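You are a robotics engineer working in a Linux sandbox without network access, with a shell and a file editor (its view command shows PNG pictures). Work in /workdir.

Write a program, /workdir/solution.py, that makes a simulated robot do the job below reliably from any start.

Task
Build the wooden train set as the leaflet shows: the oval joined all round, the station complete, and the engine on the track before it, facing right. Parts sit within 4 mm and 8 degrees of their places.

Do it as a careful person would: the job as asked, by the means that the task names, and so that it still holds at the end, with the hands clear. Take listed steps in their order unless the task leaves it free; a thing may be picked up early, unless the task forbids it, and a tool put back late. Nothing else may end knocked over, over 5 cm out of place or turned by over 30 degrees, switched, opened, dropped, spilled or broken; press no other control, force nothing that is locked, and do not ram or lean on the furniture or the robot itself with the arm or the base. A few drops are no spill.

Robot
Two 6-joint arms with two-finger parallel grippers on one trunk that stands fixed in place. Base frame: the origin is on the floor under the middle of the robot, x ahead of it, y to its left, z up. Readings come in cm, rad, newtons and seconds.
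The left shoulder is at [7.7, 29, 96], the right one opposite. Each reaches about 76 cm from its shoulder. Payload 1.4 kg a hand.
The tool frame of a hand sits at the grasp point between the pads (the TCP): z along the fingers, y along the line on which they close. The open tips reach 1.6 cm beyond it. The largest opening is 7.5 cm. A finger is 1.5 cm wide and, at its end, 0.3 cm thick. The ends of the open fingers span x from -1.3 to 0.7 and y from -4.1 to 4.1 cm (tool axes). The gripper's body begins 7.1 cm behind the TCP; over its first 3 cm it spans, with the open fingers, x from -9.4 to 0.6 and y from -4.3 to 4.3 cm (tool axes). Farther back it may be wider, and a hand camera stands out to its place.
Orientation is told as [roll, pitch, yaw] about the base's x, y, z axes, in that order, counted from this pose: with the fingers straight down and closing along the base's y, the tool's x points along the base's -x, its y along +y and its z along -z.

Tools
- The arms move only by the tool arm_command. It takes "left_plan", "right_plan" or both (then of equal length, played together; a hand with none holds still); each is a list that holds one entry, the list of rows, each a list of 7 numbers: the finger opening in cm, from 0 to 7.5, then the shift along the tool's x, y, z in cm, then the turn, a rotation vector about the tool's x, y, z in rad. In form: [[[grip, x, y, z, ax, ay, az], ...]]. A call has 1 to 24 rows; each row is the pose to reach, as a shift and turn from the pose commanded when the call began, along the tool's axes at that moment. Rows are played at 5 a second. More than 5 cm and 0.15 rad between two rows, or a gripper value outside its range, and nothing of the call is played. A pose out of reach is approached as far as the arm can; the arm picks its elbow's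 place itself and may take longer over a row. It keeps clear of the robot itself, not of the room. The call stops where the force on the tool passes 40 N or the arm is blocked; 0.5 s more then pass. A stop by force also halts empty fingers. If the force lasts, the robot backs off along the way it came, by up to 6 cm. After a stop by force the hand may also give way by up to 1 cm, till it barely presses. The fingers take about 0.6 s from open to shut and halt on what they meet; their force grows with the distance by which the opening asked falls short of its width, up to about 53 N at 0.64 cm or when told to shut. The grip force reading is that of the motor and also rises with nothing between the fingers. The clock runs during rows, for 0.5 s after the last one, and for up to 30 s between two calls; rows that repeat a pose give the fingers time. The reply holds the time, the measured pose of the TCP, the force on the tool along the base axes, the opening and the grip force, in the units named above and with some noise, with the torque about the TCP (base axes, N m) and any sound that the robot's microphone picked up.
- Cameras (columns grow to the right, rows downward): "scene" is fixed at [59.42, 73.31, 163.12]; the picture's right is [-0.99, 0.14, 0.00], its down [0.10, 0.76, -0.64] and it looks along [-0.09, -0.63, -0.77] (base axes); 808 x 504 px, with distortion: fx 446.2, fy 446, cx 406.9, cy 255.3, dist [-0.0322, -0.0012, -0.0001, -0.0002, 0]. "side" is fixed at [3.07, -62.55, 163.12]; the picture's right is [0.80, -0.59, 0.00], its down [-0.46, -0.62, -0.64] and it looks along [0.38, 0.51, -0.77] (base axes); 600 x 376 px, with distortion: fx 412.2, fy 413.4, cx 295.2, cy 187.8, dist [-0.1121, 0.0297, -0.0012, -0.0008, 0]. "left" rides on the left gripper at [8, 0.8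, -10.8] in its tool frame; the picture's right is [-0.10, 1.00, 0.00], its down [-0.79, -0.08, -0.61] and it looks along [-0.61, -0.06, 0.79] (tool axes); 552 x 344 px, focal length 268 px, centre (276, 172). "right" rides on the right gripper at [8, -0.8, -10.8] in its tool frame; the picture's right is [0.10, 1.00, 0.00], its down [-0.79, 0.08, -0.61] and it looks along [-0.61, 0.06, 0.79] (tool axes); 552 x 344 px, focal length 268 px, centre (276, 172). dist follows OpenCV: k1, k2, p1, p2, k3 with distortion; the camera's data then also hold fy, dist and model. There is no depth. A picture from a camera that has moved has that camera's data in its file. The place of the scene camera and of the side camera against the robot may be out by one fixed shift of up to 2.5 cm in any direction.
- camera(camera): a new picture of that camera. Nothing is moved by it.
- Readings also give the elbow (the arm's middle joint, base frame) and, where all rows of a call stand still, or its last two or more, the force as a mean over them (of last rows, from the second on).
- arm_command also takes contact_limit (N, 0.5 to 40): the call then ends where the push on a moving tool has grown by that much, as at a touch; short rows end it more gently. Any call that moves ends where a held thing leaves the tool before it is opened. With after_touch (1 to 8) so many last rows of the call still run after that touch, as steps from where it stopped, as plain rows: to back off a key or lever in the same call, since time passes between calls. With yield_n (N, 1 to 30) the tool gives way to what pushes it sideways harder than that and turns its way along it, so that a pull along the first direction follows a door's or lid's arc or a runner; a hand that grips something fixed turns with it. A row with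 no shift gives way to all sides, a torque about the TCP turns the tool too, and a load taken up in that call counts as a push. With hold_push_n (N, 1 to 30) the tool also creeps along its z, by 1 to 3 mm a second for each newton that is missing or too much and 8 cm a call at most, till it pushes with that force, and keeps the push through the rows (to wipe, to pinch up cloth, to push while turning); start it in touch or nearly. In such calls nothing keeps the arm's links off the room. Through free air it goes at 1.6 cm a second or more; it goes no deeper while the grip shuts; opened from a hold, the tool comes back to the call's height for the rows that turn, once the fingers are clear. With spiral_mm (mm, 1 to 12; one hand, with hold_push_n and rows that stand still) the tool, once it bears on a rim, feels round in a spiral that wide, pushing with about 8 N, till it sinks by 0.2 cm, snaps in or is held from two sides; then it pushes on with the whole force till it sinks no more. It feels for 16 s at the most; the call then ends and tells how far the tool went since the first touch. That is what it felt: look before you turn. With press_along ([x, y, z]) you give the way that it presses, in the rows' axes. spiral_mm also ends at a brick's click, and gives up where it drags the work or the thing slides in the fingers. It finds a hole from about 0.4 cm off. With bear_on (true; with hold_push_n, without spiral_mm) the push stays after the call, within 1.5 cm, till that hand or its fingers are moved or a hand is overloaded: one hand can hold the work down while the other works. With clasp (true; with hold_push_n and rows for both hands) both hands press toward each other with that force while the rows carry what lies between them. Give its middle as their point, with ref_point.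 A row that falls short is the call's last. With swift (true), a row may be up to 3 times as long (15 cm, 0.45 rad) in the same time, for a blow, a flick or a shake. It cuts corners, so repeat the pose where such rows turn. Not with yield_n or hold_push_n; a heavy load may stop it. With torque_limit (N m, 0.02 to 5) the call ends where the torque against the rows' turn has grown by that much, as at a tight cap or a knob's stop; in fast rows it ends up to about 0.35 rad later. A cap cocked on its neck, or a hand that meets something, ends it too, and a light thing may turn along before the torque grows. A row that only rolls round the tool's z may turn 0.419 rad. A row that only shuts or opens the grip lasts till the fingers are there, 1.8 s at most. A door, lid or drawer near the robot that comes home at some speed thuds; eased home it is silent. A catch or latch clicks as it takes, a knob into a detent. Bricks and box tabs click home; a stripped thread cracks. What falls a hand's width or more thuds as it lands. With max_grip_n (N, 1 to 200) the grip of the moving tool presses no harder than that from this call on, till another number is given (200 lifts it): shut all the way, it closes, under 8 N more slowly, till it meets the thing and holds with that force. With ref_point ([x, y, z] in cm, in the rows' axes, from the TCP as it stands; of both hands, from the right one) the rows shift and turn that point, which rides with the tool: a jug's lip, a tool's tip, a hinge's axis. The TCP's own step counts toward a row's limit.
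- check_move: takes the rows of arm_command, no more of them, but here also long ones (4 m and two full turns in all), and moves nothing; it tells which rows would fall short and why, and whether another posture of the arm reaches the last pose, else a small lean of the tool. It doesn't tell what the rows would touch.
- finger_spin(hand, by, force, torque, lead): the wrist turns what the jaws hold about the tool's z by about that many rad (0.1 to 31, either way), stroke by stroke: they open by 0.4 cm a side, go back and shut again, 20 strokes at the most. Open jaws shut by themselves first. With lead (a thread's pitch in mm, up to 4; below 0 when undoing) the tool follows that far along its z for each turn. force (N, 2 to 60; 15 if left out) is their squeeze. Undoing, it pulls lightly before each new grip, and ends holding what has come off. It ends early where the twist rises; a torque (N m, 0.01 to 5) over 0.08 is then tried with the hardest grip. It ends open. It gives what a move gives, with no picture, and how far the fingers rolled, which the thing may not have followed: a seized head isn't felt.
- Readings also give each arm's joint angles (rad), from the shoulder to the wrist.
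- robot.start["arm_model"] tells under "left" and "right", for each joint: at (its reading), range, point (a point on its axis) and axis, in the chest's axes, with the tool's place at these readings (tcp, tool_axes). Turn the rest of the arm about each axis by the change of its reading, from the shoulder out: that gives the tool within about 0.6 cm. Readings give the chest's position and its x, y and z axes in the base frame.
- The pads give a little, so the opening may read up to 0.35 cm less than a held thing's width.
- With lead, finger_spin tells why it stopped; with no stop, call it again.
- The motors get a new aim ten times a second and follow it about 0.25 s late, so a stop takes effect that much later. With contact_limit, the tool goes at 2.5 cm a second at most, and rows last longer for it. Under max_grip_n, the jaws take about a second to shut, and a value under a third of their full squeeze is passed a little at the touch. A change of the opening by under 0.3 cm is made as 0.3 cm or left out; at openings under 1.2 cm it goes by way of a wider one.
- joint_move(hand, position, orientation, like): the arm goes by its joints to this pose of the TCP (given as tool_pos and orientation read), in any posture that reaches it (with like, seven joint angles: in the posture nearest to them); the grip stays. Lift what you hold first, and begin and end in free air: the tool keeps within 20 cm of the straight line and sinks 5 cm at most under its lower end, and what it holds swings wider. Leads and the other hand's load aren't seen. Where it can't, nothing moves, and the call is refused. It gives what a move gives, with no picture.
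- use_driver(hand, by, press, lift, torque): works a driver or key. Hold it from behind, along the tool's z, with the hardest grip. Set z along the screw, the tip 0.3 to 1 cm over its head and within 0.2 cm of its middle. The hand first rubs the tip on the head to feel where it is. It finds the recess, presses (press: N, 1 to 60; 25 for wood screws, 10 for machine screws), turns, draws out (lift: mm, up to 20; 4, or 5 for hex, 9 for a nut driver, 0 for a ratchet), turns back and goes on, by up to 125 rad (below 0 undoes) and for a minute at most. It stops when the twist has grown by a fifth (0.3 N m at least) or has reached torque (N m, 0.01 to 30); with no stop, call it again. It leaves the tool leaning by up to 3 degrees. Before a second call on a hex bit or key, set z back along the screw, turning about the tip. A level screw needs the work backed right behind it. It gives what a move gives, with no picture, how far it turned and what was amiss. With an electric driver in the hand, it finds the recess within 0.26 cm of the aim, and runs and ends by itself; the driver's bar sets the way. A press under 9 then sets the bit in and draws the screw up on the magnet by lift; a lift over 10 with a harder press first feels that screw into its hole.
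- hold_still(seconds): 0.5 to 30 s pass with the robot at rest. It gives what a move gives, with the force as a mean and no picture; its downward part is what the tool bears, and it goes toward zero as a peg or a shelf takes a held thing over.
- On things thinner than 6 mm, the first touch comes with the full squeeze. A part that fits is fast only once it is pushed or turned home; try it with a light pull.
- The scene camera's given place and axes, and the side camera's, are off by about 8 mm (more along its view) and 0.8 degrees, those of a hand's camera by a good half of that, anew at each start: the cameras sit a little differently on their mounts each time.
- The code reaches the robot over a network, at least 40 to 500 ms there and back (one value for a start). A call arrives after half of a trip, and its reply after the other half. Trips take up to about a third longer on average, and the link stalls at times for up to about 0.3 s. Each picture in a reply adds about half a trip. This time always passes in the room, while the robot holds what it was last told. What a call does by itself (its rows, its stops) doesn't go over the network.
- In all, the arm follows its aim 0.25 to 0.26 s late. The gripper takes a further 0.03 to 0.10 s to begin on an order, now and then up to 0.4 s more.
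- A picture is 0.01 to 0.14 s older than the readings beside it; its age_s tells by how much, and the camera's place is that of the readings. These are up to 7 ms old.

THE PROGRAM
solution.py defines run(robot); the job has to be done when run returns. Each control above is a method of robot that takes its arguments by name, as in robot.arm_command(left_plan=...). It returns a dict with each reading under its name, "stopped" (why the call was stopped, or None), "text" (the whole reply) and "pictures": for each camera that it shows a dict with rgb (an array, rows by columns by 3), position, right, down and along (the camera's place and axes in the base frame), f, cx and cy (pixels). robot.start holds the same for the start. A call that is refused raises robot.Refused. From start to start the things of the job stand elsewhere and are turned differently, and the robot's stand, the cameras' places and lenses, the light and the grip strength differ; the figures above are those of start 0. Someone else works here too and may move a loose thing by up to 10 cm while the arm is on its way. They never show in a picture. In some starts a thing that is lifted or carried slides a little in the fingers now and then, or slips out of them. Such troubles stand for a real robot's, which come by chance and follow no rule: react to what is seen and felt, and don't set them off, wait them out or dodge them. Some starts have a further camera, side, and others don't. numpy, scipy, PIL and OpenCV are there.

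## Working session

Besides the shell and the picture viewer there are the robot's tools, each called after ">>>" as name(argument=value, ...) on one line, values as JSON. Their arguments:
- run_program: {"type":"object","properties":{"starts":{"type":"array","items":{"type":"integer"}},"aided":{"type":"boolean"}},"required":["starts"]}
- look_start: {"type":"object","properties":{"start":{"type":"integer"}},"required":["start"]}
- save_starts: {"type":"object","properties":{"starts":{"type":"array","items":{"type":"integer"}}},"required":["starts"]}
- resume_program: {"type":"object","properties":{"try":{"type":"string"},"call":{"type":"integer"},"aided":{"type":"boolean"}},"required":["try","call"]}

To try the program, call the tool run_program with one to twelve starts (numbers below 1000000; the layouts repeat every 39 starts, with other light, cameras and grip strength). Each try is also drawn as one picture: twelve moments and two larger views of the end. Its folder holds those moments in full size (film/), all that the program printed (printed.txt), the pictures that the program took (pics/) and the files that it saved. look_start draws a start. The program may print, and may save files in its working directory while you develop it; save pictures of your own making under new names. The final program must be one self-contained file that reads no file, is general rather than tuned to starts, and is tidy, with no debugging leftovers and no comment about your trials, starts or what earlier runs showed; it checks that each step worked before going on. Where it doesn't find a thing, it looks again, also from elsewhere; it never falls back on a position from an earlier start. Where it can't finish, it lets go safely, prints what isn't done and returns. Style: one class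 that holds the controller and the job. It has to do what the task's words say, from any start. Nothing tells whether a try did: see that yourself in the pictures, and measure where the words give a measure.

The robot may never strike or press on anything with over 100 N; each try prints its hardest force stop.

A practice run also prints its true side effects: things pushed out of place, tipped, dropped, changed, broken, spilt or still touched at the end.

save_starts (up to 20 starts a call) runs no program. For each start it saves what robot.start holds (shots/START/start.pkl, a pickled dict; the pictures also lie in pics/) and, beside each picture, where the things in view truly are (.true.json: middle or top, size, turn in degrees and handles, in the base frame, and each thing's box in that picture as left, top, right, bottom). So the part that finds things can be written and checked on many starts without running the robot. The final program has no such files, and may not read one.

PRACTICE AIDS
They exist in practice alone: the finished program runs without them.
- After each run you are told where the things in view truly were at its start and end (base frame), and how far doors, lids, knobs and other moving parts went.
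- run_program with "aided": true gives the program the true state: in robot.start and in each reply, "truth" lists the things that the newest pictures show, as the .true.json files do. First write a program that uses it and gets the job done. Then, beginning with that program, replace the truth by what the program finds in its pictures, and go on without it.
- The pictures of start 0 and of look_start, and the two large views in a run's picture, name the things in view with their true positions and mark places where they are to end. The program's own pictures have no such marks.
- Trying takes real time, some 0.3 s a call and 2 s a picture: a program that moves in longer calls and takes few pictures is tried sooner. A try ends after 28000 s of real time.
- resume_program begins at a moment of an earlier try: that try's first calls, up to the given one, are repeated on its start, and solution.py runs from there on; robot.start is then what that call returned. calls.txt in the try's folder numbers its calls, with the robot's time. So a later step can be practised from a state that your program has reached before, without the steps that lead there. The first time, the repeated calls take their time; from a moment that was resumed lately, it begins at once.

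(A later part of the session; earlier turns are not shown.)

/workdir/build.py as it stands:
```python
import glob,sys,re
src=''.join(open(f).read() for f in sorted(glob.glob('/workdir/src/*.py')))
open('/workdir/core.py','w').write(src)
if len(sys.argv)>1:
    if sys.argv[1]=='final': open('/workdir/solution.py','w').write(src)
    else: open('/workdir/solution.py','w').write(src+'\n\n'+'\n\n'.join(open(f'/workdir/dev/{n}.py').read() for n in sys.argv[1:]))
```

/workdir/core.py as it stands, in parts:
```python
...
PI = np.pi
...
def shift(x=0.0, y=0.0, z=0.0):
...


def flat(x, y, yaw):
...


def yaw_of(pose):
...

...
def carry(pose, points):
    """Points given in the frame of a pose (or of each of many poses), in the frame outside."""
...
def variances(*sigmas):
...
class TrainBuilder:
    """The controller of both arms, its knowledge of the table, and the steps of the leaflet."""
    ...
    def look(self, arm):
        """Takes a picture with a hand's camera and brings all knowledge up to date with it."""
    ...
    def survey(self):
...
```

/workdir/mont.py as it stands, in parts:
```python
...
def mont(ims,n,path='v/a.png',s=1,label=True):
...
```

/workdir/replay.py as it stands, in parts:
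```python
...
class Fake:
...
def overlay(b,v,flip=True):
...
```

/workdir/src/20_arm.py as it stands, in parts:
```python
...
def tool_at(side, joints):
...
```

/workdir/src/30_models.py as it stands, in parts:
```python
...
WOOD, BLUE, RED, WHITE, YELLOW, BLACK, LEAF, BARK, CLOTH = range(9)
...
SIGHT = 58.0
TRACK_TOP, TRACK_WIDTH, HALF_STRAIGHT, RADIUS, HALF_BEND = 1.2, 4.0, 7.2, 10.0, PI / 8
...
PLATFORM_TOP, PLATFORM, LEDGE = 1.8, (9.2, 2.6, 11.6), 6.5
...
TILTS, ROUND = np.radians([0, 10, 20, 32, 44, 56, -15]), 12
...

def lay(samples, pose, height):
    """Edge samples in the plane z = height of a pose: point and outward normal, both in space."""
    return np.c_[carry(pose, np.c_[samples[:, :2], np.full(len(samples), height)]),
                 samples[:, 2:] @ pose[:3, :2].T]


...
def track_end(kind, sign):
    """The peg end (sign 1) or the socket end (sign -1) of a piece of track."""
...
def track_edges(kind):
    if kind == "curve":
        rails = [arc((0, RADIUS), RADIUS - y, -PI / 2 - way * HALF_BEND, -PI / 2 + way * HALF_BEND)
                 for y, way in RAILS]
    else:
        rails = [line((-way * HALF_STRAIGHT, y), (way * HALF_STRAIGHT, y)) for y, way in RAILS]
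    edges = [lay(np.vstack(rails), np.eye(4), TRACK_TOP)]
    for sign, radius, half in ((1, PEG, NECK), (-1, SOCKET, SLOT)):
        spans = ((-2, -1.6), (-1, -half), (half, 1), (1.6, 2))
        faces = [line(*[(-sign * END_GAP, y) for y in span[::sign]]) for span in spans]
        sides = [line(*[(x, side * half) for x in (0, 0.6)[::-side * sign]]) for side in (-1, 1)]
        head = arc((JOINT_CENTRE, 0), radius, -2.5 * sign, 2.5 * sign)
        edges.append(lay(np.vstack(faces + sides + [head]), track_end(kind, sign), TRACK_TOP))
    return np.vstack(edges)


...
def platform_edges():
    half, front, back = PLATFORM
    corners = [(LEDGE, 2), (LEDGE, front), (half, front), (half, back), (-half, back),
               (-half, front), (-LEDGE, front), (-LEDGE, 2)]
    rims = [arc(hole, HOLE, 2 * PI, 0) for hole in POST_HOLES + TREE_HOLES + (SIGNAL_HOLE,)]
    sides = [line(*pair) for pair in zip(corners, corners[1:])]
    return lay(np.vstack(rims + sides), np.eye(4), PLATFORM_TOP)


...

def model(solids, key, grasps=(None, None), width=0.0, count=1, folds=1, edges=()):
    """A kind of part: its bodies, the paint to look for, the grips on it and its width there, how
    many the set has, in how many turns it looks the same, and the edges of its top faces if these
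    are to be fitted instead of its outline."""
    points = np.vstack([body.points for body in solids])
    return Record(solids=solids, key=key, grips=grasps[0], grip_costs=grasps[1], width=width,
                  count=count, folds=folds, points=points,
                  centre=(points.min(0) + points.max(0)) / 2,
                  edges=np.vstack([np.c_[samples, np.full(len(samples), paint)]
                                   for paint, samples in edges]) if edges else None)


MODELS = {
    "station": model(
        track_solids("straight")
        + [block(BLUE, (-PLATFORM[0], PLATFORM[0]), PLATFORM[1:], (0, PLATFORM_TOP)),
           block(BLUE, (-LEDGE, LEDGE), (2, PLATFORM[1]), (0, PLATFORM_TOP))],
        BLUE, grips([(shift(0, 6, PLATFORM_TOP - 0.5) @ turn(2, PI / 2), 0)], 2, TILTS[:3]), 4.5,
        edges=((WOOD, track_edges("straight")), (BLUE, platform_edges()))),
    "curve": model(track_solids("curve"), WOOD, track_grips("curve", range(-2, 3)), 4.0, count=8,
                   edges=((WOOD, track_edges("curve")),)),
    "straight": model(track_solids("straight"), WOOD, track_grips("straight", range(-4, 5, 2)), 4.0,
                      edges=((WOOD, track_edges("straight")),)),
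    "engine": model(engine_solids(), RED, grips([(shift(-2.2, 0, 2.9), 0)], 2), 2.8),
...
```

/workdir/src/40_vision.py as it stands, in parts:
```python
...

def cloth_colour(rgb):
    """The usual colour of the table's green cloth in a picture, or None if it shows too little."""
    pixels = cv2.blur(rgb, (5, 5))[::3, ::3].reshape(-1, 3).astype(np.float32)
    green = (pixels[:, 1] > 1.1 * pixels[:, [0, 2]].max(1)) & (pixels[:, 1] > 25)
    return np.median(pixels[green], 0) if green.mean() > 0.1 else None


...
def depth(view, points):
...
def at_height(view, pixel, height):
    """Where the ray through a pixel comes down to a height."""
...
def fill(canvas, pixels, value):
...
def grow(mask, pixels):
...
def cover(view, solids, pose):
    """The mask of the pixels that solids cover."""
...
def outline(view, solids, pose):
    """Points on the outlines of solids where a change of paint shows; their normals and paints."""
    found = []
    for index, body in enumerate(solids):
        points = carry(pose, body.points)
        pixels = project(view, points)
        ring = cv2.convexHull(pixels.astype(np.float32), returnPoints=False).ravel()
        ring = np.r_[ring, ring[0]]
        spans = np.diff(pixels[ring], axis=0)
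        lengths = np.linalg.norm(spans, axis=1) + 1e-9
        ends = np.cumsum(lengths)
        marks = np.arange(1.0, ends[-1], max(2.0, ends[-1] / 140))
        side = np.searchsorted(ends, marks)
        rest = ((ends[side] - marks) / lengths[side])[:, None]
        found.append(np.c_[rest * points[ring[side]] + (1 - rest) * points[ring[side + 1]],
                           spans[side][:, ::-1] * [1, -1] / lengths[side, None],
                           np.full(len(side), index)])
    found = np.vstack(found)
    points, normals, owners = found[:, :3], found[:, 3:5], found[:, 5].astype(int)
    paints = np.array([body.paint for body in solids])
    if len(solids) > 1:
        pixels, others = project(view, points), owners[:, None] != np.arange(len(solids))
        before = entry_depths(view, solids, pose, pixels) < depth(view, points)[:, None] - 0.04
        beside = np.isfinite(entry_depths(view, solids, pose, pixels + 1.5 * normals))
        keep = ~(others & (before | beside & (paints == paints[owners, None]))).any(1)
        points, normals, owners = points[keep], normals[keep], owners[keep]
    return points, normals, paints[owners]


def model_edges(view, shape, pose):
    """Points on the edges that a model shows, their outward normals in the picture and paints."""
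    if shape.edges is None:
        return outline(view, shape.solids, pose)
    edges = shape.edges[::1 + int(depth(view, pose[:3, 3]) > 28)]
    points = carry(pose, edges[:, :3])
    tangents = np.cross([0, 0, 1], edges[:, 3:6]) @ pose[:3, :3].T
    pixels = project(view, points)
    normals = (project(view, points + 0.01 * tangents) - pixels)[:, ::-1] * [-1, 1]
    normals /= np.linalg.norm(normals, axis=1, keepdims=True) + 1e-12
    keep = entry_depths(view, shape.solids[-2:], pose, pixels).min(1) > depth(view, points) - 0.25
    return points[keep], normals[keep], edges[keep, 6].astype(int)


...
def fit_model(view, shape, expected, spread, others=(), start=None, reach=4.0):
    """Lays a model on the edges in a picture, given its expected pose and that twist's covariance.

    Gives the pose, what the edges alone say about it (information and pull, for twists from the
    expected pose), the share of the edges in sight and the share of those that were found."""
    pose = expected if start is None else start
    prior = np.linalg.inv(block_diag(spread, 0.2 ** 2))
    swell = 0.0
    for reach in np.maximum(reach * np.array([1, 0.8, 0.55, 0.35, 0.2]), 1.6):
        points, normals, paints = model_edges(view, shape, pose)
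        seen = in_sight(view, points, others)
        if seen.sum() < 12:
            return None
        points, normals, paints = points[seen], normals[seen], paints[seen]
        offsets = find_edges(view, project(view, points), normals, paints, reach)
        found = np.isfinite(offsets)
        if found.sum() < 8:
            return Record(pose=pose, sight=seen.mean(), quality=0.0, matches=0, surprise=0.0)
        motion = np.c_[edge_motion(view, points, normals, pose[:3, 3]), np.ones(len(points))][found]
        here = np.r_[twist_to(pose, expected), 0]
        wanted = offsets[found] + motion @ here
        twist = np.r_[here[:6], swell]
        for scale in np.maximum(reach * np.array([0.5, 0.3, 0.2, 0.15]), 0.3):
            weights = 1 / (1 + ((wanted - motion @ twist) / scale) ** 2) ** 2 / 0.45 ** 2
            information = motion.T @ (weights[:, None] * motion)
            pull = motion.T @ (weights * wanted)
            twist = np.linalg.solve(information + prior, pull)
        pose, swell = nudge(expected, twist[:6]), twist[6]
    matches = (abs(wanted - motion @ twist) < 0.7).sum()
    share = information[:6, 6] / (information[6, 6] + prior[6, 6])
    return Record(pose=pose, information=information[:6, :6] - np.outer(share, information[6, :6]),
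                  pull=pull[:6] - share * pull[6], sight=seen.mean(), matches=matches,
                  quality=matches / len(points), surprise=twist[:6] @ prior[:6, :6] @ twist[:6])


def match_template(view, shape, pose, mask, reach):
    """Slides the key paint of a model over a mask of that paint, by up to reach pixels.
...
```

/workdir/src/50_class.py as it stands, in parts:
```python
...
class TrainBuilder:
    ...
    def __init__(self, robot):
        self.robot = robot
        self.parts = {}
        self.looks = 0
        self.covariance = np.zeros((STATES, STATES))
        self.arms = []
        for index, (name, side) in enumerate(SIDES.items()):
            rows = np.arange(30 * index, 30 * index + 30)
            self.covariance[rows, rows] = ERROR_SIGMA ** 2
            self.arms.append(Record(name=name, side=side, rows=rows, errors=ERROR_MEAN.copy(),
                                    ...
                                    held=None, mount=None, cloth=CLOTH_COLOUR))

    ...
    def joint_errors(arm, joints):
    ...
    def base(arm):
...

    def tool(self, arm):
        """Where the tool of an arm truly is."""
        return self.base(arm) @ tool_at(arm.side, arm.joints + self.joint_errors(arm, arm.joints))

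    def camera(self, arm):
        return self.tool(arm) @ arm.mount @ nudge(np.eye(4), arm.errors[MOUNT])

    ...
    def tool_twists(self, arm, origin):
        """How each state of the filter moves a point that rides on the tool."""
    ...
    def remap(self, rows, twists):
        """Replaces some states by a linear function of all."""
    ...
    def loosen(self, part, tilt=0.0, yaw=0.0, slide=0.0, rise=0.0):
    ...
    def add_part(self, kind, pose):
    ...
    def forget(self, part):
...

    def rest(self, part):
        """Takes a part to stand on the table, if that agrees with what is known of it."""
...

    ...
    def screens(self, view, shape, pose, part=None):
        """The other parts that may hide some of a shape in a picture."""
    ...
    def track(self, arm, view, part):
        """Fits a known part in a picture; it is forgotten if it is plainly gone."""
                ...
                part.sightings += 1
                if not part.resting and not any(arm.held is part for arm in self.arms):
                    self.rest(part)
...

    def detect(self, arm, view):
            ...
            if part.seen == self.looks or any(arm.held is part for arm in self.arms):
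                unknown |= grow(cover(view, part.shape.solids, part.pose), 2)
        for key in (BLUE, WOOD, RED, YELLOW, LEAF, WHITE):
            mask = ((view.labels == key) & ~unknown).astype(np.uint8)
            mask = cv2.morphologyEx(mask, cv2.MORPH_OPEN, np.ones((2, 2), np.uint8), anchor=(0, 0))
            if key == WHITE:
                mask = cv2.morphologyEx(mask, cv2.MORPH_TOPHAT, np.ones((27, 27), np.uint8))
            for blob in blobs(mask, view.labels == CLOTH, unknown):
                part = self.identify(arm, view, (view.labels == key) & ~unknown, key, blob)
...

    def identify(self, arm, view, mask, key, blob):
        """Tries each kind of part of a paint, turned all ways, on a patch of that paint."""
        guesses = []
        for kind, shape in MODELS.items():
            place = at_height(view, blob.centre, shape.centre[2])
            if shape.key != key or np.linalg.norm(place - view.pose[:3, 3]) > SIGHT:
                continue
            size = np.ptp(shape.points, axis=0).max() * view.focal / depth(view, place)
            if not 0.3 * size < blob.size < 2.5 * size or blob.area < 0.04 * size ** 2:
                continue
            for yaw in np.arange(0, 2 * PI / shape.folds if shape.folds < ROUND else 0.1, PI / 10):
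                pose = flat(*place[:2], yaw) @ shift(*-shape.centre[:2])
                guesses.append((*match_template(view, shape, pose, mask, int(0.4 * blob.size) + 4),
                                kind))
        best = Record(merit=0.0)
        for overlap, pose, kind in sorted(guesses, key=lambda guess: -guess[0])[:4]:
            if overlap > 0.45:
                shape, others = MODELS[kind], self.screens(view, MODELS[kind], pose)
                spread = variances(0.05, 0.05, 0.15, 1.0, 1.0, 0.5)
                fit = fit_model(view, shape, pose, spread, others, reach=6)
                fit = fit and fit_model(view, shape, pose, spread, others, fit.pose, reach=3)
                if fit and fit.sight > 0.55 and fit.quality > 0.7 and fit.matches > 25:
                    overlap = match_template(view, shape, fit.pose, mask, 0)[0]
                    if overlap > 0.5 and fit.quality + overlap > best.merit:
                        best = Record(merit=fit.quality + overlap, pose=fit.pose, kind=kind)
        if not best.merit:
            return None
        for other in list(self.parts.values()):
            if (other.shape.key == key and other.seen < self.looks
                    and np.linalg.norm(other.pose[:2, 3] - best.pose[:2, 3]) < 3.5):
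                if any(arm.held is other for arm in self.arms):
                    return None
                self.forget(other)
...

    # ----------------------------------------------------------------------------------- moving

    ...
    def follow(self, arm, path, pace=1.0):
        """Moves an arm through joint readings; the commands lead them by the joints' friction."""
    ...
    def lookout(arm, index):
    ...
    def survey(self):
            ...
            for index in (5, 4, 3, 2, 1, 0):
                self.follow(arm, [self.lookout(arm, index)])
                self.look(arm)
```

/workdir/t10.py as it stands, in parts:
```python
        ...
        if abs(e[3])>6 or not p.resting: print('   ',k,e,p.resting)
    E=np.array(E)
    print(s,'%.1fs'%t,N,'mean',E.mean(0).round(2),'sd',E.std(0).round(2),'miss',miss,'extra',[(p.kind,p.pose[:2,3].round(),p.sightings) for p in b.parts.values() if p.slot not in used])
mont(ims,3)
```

View /workdir/v/a.png

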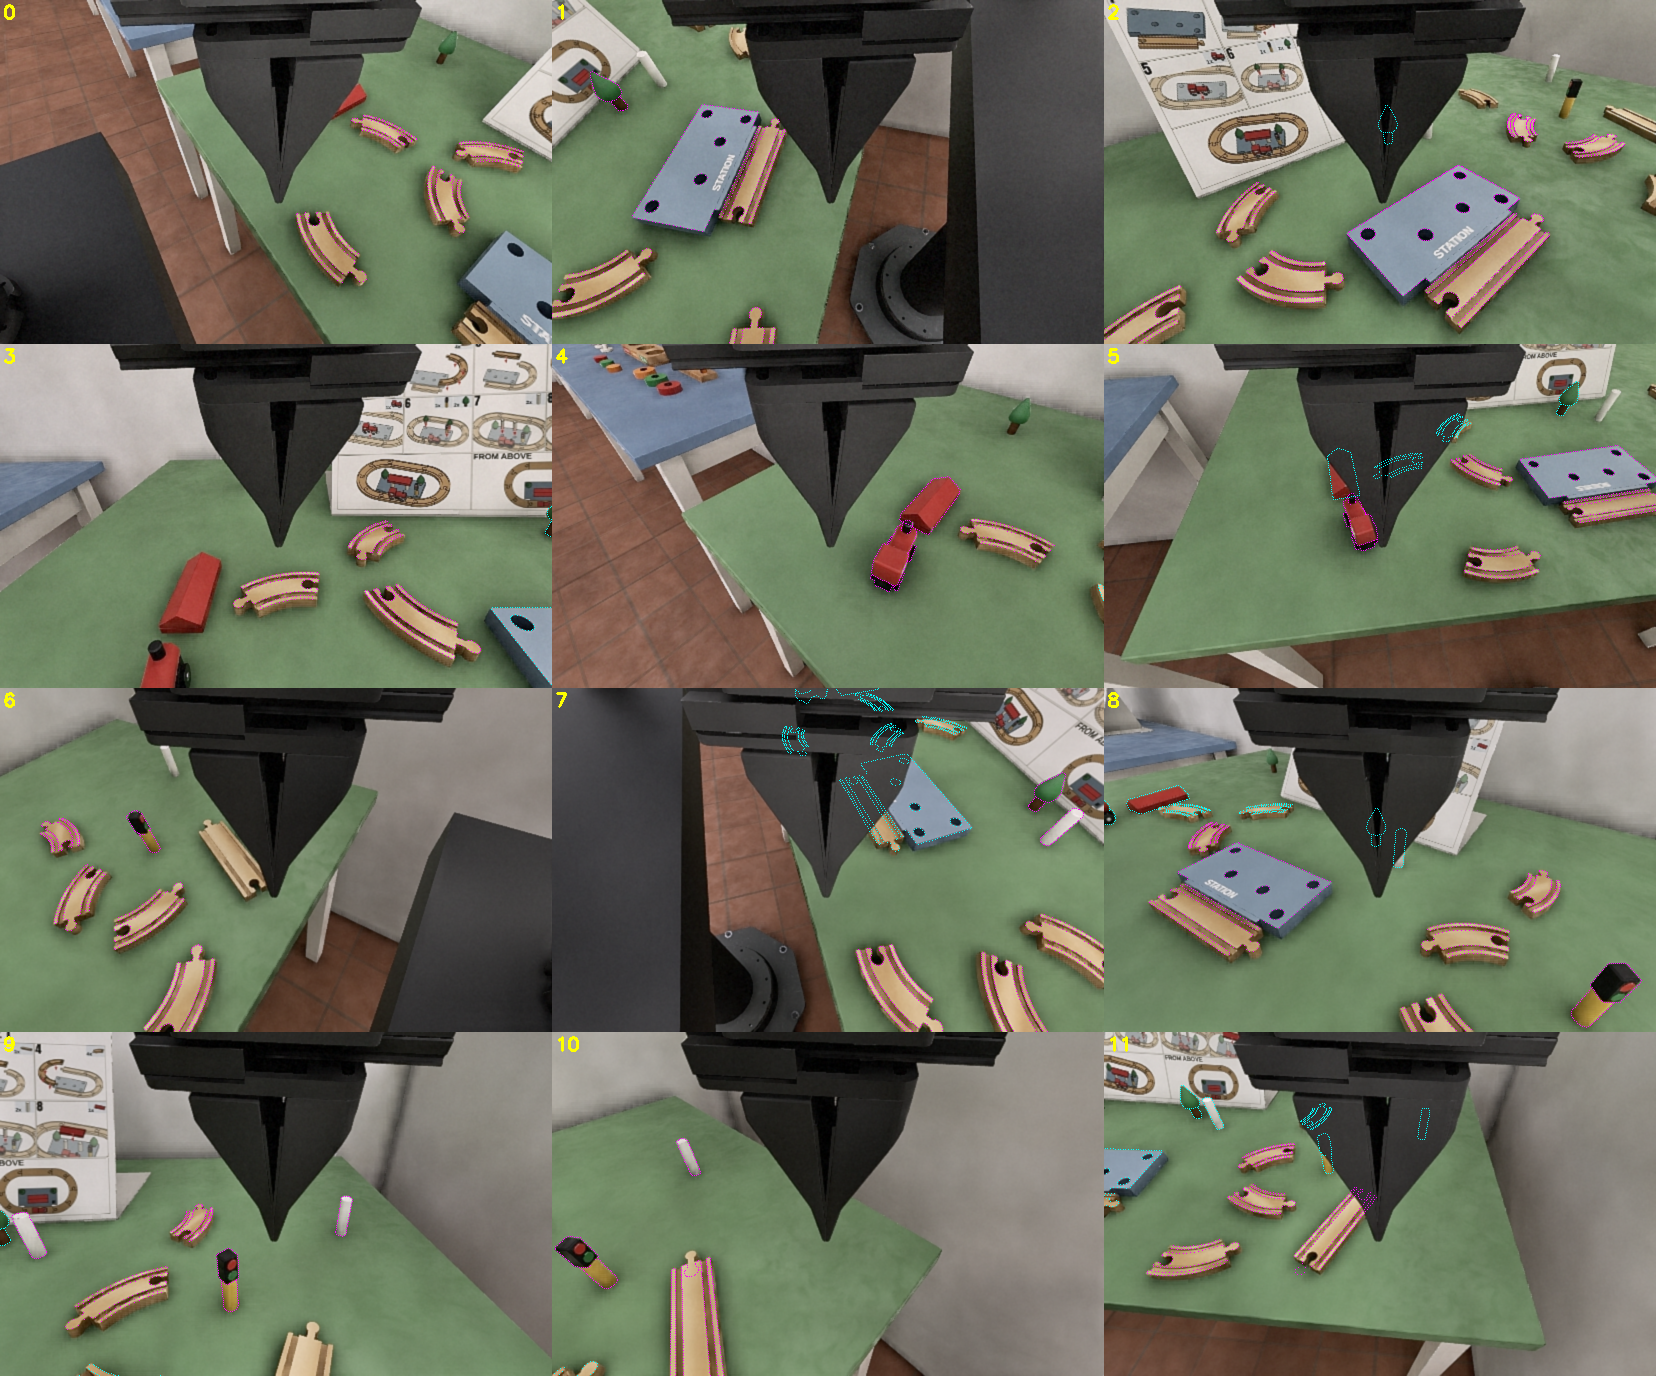

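```bash
cd /workdir && python3 - <<'E'
s=open('src/30_models.py').read()
s=s.replace('''def lay(samples, pose, height):
    """Edge samples in the plane z = height of a pose: point and outward normal, both in space."""
    return np.c_[carry(pose, np.c_[samples[:, :2], np.full(len(samples), height)]),
                 samples[:, 2:] @ pose[:3, :2].T]
''','''def lay(samples, pose, height, paint, worth=1):
    """Edge samples in the plane z = height of a pose: point and outward normal, both in space,
    the paint of their face, and their worth in telling whether a model fits."""
    return np.c_[carry(pose, np.c_[samples[:, :2], np.full(len(samples), height)]),
                 samples[:, 2:] @ pose[:3, :2].T, np.tile([paint, worth], (len(samples), 1))]
''')
s=s.replace("lay(np.vstack(rails), np.eye(4), TRACK_TOP)","lay(np.vstack(rails), np.eye(4), TRACK_TOP, WOOD)")
s=s.replace('''        edges.append(lay(np.vstack(faces + sides + [head]), track_end(kind, sign), TRACK_TOP))
''','''        edges += [lay(np.vstack(faces + sides), track_end(kind, sign), TRACK_TOP, WOOD),
                  lay(head, track_end(kind, sign), TRACK_TOP, WOOD, len(edges[0]) / 40)]
''')
s=s.replace("np.eye(4), PLATFORM_TOP)","np.eye(4), PLATFORM_TOP, BLUE)")
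s=s.replace('''folds=1, edges=()):''','''folds=1, edges=None):''')
s=s.replace('''                  centre=(points.min(0) + points.max(0)) / 2,
                  edges=np.vstack([np.c_[samples, np.full(len(samples), paint)]
                                   for paint, samples in edges]) if edges else None)''','''                  centre=(points.min(0) + points.max(0)) / 2, edges=edges)''')
s=s.replace('edges=((WOOD, track_edges("straight")), (BLUE, platform_edges()))','edges=np.vstack([track_edges("straight"), platform_edges()])')
s=s.replace('edges=((WOOD, track_edges("curve")),)','edges=track_edges("curve")').replace('edges=((WOOD, track_edges("straight")),)','edges=track_edges("straight")')
open('src/30_models.py','w').write(s)
s=open('src/40_vision.py').read()
s=s.replace('''    return points, normals, paints[owners]
''','''    return points, normals, paints[owners], np.ones(len(points))
''')
s=s.replace('''"""Points on the outlines of solids where a change of paint shows; their normals and paints."""''','''"""The edges that solids show where their outlines part one paint from another."""''')
s=s.replace('''"""Points on the edges that a model shows, their outward normals in the picture and paints."""''','''"""Points on the edges that a model shows: with normals in the picture, paints and worth."""''')
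s=s.replace("edges[keep, 6].astype(int)","edges[keep, 6].astype(int), edges[keep, 7]")
s=s.replace("points, normals, paints = model_edges(view, shape, pose)","points, normals, paints, worth = model_edges(view, shape, pose)")
s=s.replace('''        if seen.sum() < 12:
            return None
''','''        if seen.sum() < 12:
            return None
        sight, worth = worth[seen].sum() / worth.sum(), worth[seen]
''')
s=s.replace("sight=seen.mean(), quality=0.0","sight=sight, quality=0.0")
s=s.replace("matches = (abs(wanted - motion @ twist) < 0.7).sum()","matches = worth[found][abs(wanted - motion @ twist) < 0.7]")
s=s.replace('''sight=seen.mean(), matches=matches,
                  quality=matches / len(points), surprise''','''sight=sight, matches=len(matches),
                  quality=matches.sum() / worth.sum(),
                  surprise''')
open('src/40_vision.py','w').write(s)
E
python3 build.py; cat > t11.py <<'E'
from replay import *
import core
s=int(sys.argv[1]);keyf=eval(sys.argv[2]);b=TrainBuilder(Fake(f'runs/009_start{s}'))
fm,mt=core.fit_model,core.match_template;on=[0];ims=[]
nm={id(v):k for k,v in MODELS.items()}
def fit(view,shape,*a,**k):
    f=fm(view,shape,*a,**k)
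    if on[0] and k.get('reach')==3: print('     ',nm.get(id(shape)),f and 'sight %.2f q %.2f n %d ov %.2f z %.2f yaw %.0f'%(f.sight,f.quality,f.matches,mt(view,shape,f.pose,on[1],0)[0],f.pose[2,3],np.degrees(yaw_of(f.pose))))
    return f
core.fit_model=fit
idf=b.identify
def ident(arm,view,mask,key,blob):
    on[:]=[key==keyf,mask]
    if on[0]: print('look',b.looks-1,'blob',blob.centre.round(),blob.area,blob.size,at_height(view,blob.centre,1).round())
    p=idf(arm,view,mask,key,blob)
    if on[0]: print('   ->',p and p.kind)
    on[0]=0;return p
b.identify=ident;look=b.look
pal=np.array([[230,170,90],[80,130,255],[255,0,0],[255,255,255],[255,255,0],[0,0,0],[0,255,0],[120,60,0],[40,90,40],[255,0,255]],'u1')
sel=eval(sys.argv[3])
def lk(arm):
    v=look(arm)
    if b.looks-1 in sel: ims.extend([overlay(b,v),pal[v.labels][::-1,::-1]])
b.look=lk;b.survey();mont(ims,2)
E
python3 t11.py 0 RED "()" 2>&1 | head -40;python3 t11.py 5 BLUE "(0,1,7)"
```

```text
look 0 blob [190. 245.] 66 12 [55. 44.  1.]
   -> None
look 3 blob [388.  17.] 1088 43 [43. 45.  1.]
      engine sight 0.70 q 0.17 n 27 ov 0.52 z -0.20 yaw 180
      engine sight 0.72 q 0.18 n 29 ov 0.53 z 0.50 yaw 176
      engine sight 0.59 q 0.13 n 18 ov 0.52 z -0.22 yaw 1
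      engine sight 0.60 q 0.08 n 10 ov 0.52 z -0.48 yaw 31
   -> None
look 3 blob [357.  96.] 2352 75 [51. 45.  1.]
      engine sight 1.00 q 0.39 n 69 ov 0.74 z 1.26 yaw 4
      engine sight 1.00 q 0.17 n 26 ov 0.73 z 0.07 yaw 11
      engine sight 1.00 q 0.16 n 27 ov 0.72 z 0.15 yaw -15
      engine sight 1.00 q 0.19 n 33 ov 0.67 z 0.53 yaw 164
   -> None
look 4 blob [207. 133.] 1225 54 [41. 44.  1.]
      engine sight 1.00 q 0.88 n 128 ov 0.79 z -0.06 yaw 15
      engine sight 1.00 q 0.19 n 27 ov 0.66 z -0.51 yaw 5
      engine sight 1.00 q 0.28 n 38 ov 0.66 z 0.18 yaw -173
      engine sight 1.00 q 0.16 n 23 ov 0.59 z -0.15 yaw 34
   -> engine
look 4 blob [169. 185.] 1460 56 [52. 45.  1.]
      engine sight 1.00 q 0.34 n 42 ov 0.72 z 0.10 yaw 2
      engine sight 0.96 q 0.22 n 28 ov 0.73 z 0.17 yaw 160
      engine sight 1.00 q 0.11 n 13 ov 0.71 z -0.23 yaw 19
      roof sight 0.94 q 0.95 n 78 ov 0.78 z -0.24 yaw 5
   -> roof
look 5 blob [320. 197.] 49 11 [48. 47.  1.]
   -> None
look 8 blob [497. 232.] 556 55 [52. 46.  1.]
   -> None
Traceback (most recent call last):
  File "/workdir/t11.py", line 24, in <module>
    b.look=lk;b.survey();mont(ims,2)
                         ~~~~^^^^^^^
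  File "/workdir/mont.py", line 11, in mont
    cv2.imwrite('/workdir/'+path,np.vstack([np.hstack(out[i:i+n]) for i in range(0,len(out),n)])[:,:,::-1])
                                 ~~~~~~~~~^^^^^^^^^^^^^^^^^^^^^^^^^^^^^^^^^^^^^^^^^^^^^^^^^^^^^^
look 0 blob [118.   2.] 70 16 [33. 12.  1.]
   -> None
look 1 blob [289. 145.] 3537 93 [29.  9.  1.]
      station sight 0.60 q 0.45 n 125 ov 0.68 z 0.15 yaw -85
      station sight 0.61 q 0.15 n 34 ov 0.68 z -0.55 yaw -80
      station sight 0.57 q 0.22 n 56 ov 0.69 z -0.66 yaw 95
      station sight 0.57 q 0.18 n 47 ov 0.68 z -0.28 yaw 92
   -> None
look 2 blob [74. 42.] 12545 179 [30.  2.  1.]
      station sight 0.19 q 1.00 n 168 ov 0.78 z 0.01 yaw -84
      station sight 0.19 q 1.00 n 168 ov 0.78 z 0.01 yaw -84
      station sight 0.22 q 0.08 n 15 ov 0.68 z 0.07 yaw -107
      station sight 0.15 q 0.06 n 9 ov 0.70 z 0.09 yaw -125
   -> None
look 7 blob [299. 154.] 44 15 [27. -5.  1.]
   -> None
look 7 blob [240. 168.] 223 22 [35. -5.  1.]
   -> None
look 8 blob [505.  57.] 10260 134 [32.  1.  1.]
      station sight 0.17 q 1.00 n 151 ov 0.74 z 0.06 yaw -83
      station sight 0.17 q 1.00 n 151 ov 0.74 z 0.07 yaw -83
      station sight 0.18 q 0.05 n 8 ov 0.64 z -0.03 yaw -105
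      station sight 0.13 q 0.00 n 0 ov 0.65 z 0.49 yaw -83
   -> None
look 11 blob [544. 158.] 314 24 [34. -5.  1.]
   -> None
```

View /workdir/v/a.png

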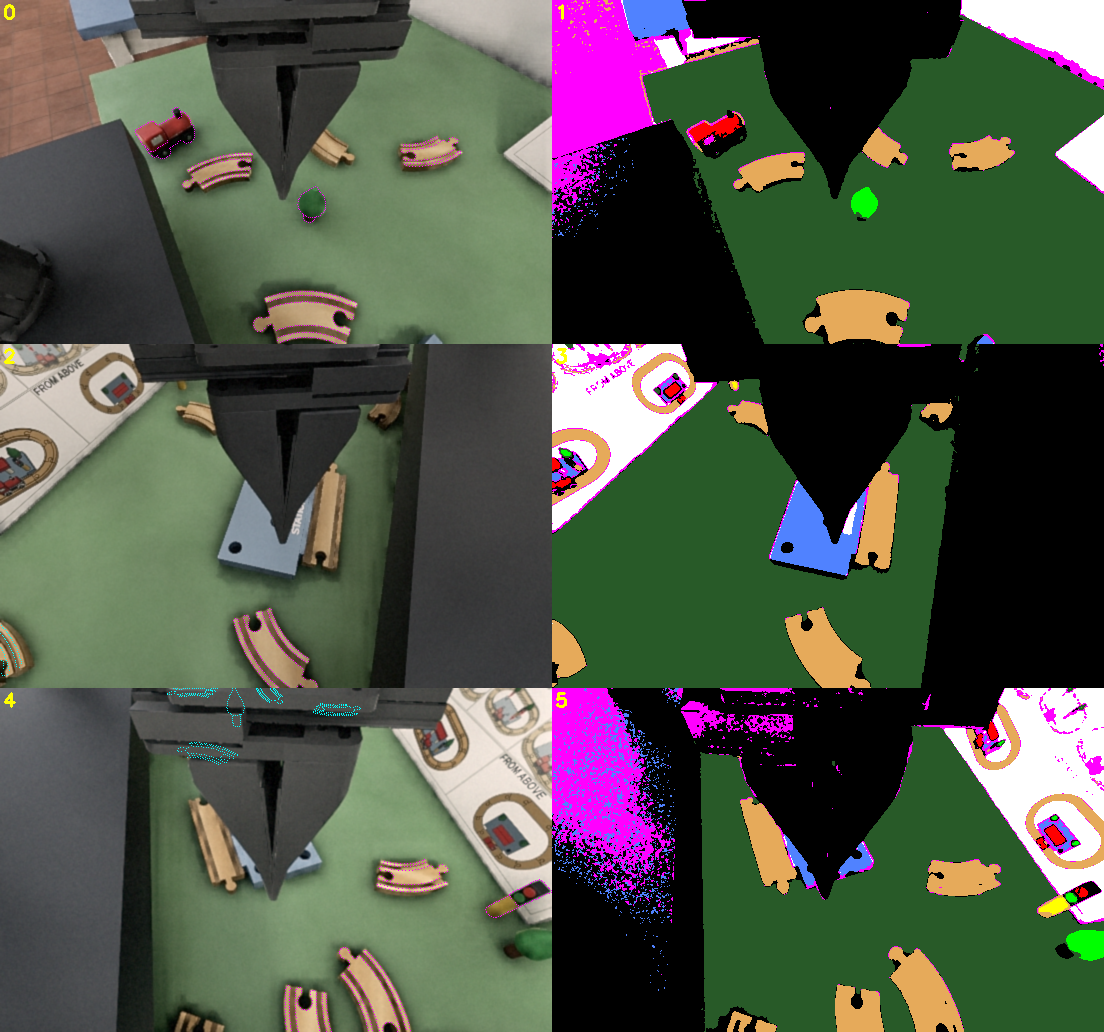

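```bash
cd /workdir && python3 - <<'E'
s=open('src/50_class.py').read()
a=s.index("    def identify");b=s.index("    # ----------------------------------------------------------------------------------- moving")
s=s[:a]+'''    def identify(self, arm, view, mask, key, blob):
        """Tries each kind of part of a paint, turned all ways, on a patch of that paint."""
        best = Record(merit=0.0)
        for kind, shape in MODELS.items():
            for pose in guess_poses(view, shape, mask, blob) if shape.key == key else ():
                fit, others = Record(pose=pose), self.screens(view, shape, pose)
                for reach in (8, 5, 3):
                    fit = fit and fit_model(view, shape, pose, GUESS_SPREAD, others, fit.pose, reach)
                if fit and fit.quality > 0.7 and (
                        fit.sight > 0.55 and fit.matches > 25 or kind == "station" and fit.matches > 120):
                    overlap = match_template(view, shape, fit.pose, mask, 0)[0]
                    if overlap > 0.5 and fit.quality + overlap > best.merit:
                        best = Record(merit=fit.quality + overlap, pose=fit.pose, kind=kind)
        if not best.merit:
            return None
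        for other in list(self.parts.values()):
            if np.linalg.norm(other.pose[:3, 3] - best.pose[:3, 3]) < 3.5:
                kinds = (best.kind, other.kind)
                if kinds == ("straight", "station") or other.shape.key == key and self.holder(other):
                    return None
                if kinds == ("station", "straight") or other.shape.key == key and other.seen < self.looks:
                    self.forget(other)
        part = self.add_part(best.kind, best.pose)
        self.remap(part.rows, self.tool_twists(arm, best.pose[:3, 3]))
        self.loosen(part, 0.05, 0.1, 0.5, 0.5)
        self.track(arm, view, part)
        if part.seen < self.looks:
            self.forget(part)
            return None
        return part

'''+s[b:]
s=s.replace("any(arm.held is part for arm in self.arms)","self.holder(part)")
s=s.replace('''    def rest(self''','''    def holder(self, part):
        return next((arm for arm in self.arms if arm.held is part), None)

    def rest(self''')
s=s.replace('''                    unknown |= grow(cover(view, part.shape.solids, part.pose), 2)

    def identify''','''                    unknown |= grow(cover(view, part.shape.solids, part.pose), 2)
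                else:
                    place = at_height(view, blob.centre, 1.5)
                    if blob.area * (depth(view, place) / view.focal) ** 2 > 2:
                        self.hints.append(place)

    def identify''')
s=s.replace("        self.looks = 0\n","        self.looks = 0\n        self.hints = []\n        self.glimpses = []\n")
s=s.replace('''    def tool(self, arm):
        """Where the tool of an arm truly is."""
        return self.base(arm) @ tool_at(arm.side, arm.joints + self.joint_errors(arm, arm.joints))

    def camera(self, arm):
        return self.tool(arm) @''','''    def tool(self, arm, joints=None):
        """Where the tool of an arm truly is, now or at other joint readings."""
        joints = arm.joints if joints is None else joints
        return self.base(arm) @ tool_at(arm.side, joints + self.joint_errors(arm, joints))

    def camera(self, arm, joints=None):
        return self.tool(arm, joints) @''')
s=s.replace('''                self.follow(arm, [self.lookout(arm, index)])
                self.look(arm)
''','''                self.follow(arm, [self.lookout(arm, index)])
                self.glimpse(arm)

    def glimpse(self, arm):
        """Looks, and keeps the cloth in the picture for the chart of the table."""
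        view = self.look(arm)
        self.glimpses.append(Record(arm=arm, joints=arm.joints, focal=view.focal, centre=view.centre,
                                    cloth=~grow((view.labels != CLOTH) | view.hidden, 1)))

    def chart_table(self):
        """Charts where the table is open from above, and where its near edge runs."""
        cloth = np.zeros(GRID, bool)
        for glimpse in self.glimpses:
            glimpse.pose = self.camera(glimpse.arm, glimpse.joints)
            cloth |= seen_from_above(glimpse, glimpse.cloth)
        return cloth
''')
open('src/50_class.py','w').write(s)
s=open('src/40_vision.py').read()
s+='''
def guess_poses(view, shape, mask, blob):
    """The few poses on the table in which a model best covers a patch of its paint."""
    place = at_height(view, blob.centre, shape.centre[2])
    size = np.ptp(shape.points, axis=0).max() * view.focal / depth(view, place)
    if (np.linalg.norm(place - view.pose[:3, 3]) > SIGHT or not 0.3 * size < blob.size < 2.5 * size
            or blob.area < 0.04 * size ** 2):
        return []
    yaws = np.arange(0, 2 * PI / shape.folds if shape.folds < ROUND else 0.1, PI / 12)
    guesses = [match_template(view, shape, flat(*place[:2], yaw) @ shift(*-shape.centre[:2]), mask,
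                              int(0.4 * size) + 4) for yaw in yaws]
    overlaps = np.array([overlap for overlap, _ in guesses])
    peaks = (overlaps >= np.roll(overlaps, 1)) & (overlaps >= np.roll(overlaps, -1)) & (overlaps > 0.45)
    return [guesses[index][1] for index in np.argsort(-overlaps) if peaks[index]][:3]


# --------------------------------------------------------------------- charts of the table from above

CELL, CORNER, GRID = 0.25, np.array([-10.0, -90.0]), (480, 720)


def cells(points):
    """The rows and columns of the chart under points."""
    index = np.rint((points[..., :2] - CORNER) / CELL).astype(int)
    return index[..., 0].clip(0, GRID[0] - 1), index[..., 1].clip(0, GRID[1] - 1)


def seen_from_above(view, mask):
    """A mask of a picture, laid on the table."""
    to_world = np.array([[0, CELL, CORNER[0]], [CELL, 0, CORNER[1]], [0, 0, 0]])
    to_world[:, 2] -= view.pose[:3, 3]
    lens = np.array([[view.focal, 0, view.centre[0]], [0, view.focal, view.centre[1]], [0, 0, 1]])
    chart = cv2.warpPerspective(mask.astype(np.uint8), lens @ view.pose[:3, :3].T @ to_world,
                                GRID[::-1], flags=cv2.INTER_NEAREST | cv2.WARP_INVERSE_MAP)
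    near = np.zeros(GRID, np.uint8)
    ahead = view.pose[:3, 3] + 20 * view.pose[:3, 2]
    cv2.circle(near, tuple(map(int, cells(ahead)[::-1])), int(52 / CELL), 1, -1)
    return (chart & near) > 0

'''
s=s.replace("def cloth_colour","GUESS_SPREAD = variances(0.05, 0.05, 0.15, 1.0, 1.0, 0.5)\n\n\ndef cloth_colour")
open('src/40_vision.py','w').write(s)
s=open('t10.py').read()
s=s.replace("    E=np.array(E)\n","""    E=np.array(E);c=b.chart_table();im=np.zeros(GRID+(3,),'u1');im[c]=(60,140,60)
    for p in b.parts.values():
        for bd in p.shape.solids: fill(im,((carry(p.pose,bd.points)[:,:2]-CORNER)/CELL)[:,::-1],(255,200,0))
    for h in b.hints: cv2.circle(im,tuple(map(int,cells(h)[::-1])),4,(255,0,0),-1)
    for sd in (1,-1): cv2.circle(im,tuple(map(int,cells(np.array([6,30*sd]))[::-1])),int(50/CELL),(90,90,255),1)
    maps.append(im[::-1,::-1])
""").replace("ims=[]","ims=[];maps=[]")+"mont(maps,3,'v/b.png',s=.75)\n"
open('t10.py','w').write(s)
E
python3 build.py; python3 t10.py 0
```

```text
Traceback (most recent call last):
  File "/workdir/t10.py", line 9, in <module>
    b.look=lk;t=time.time();b.survey();t=time.time()-t
                            ~~~~~~~~^^
  File "/workdir/core.py", line 1033, in survey
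    self.glimpse(arm)
    ~~~~~~~~~~~~^^^^^
  File "/workdir/core.py", line 1038, in glimpse
    self.glimpses.append(Record(arm=arm, joints=arm.joints, focal=view.focal, centre=view.centre,
                                                                  ^^^^^^^^^^
AttributeError: 'NoneType' object has no attribute 'focal'
```

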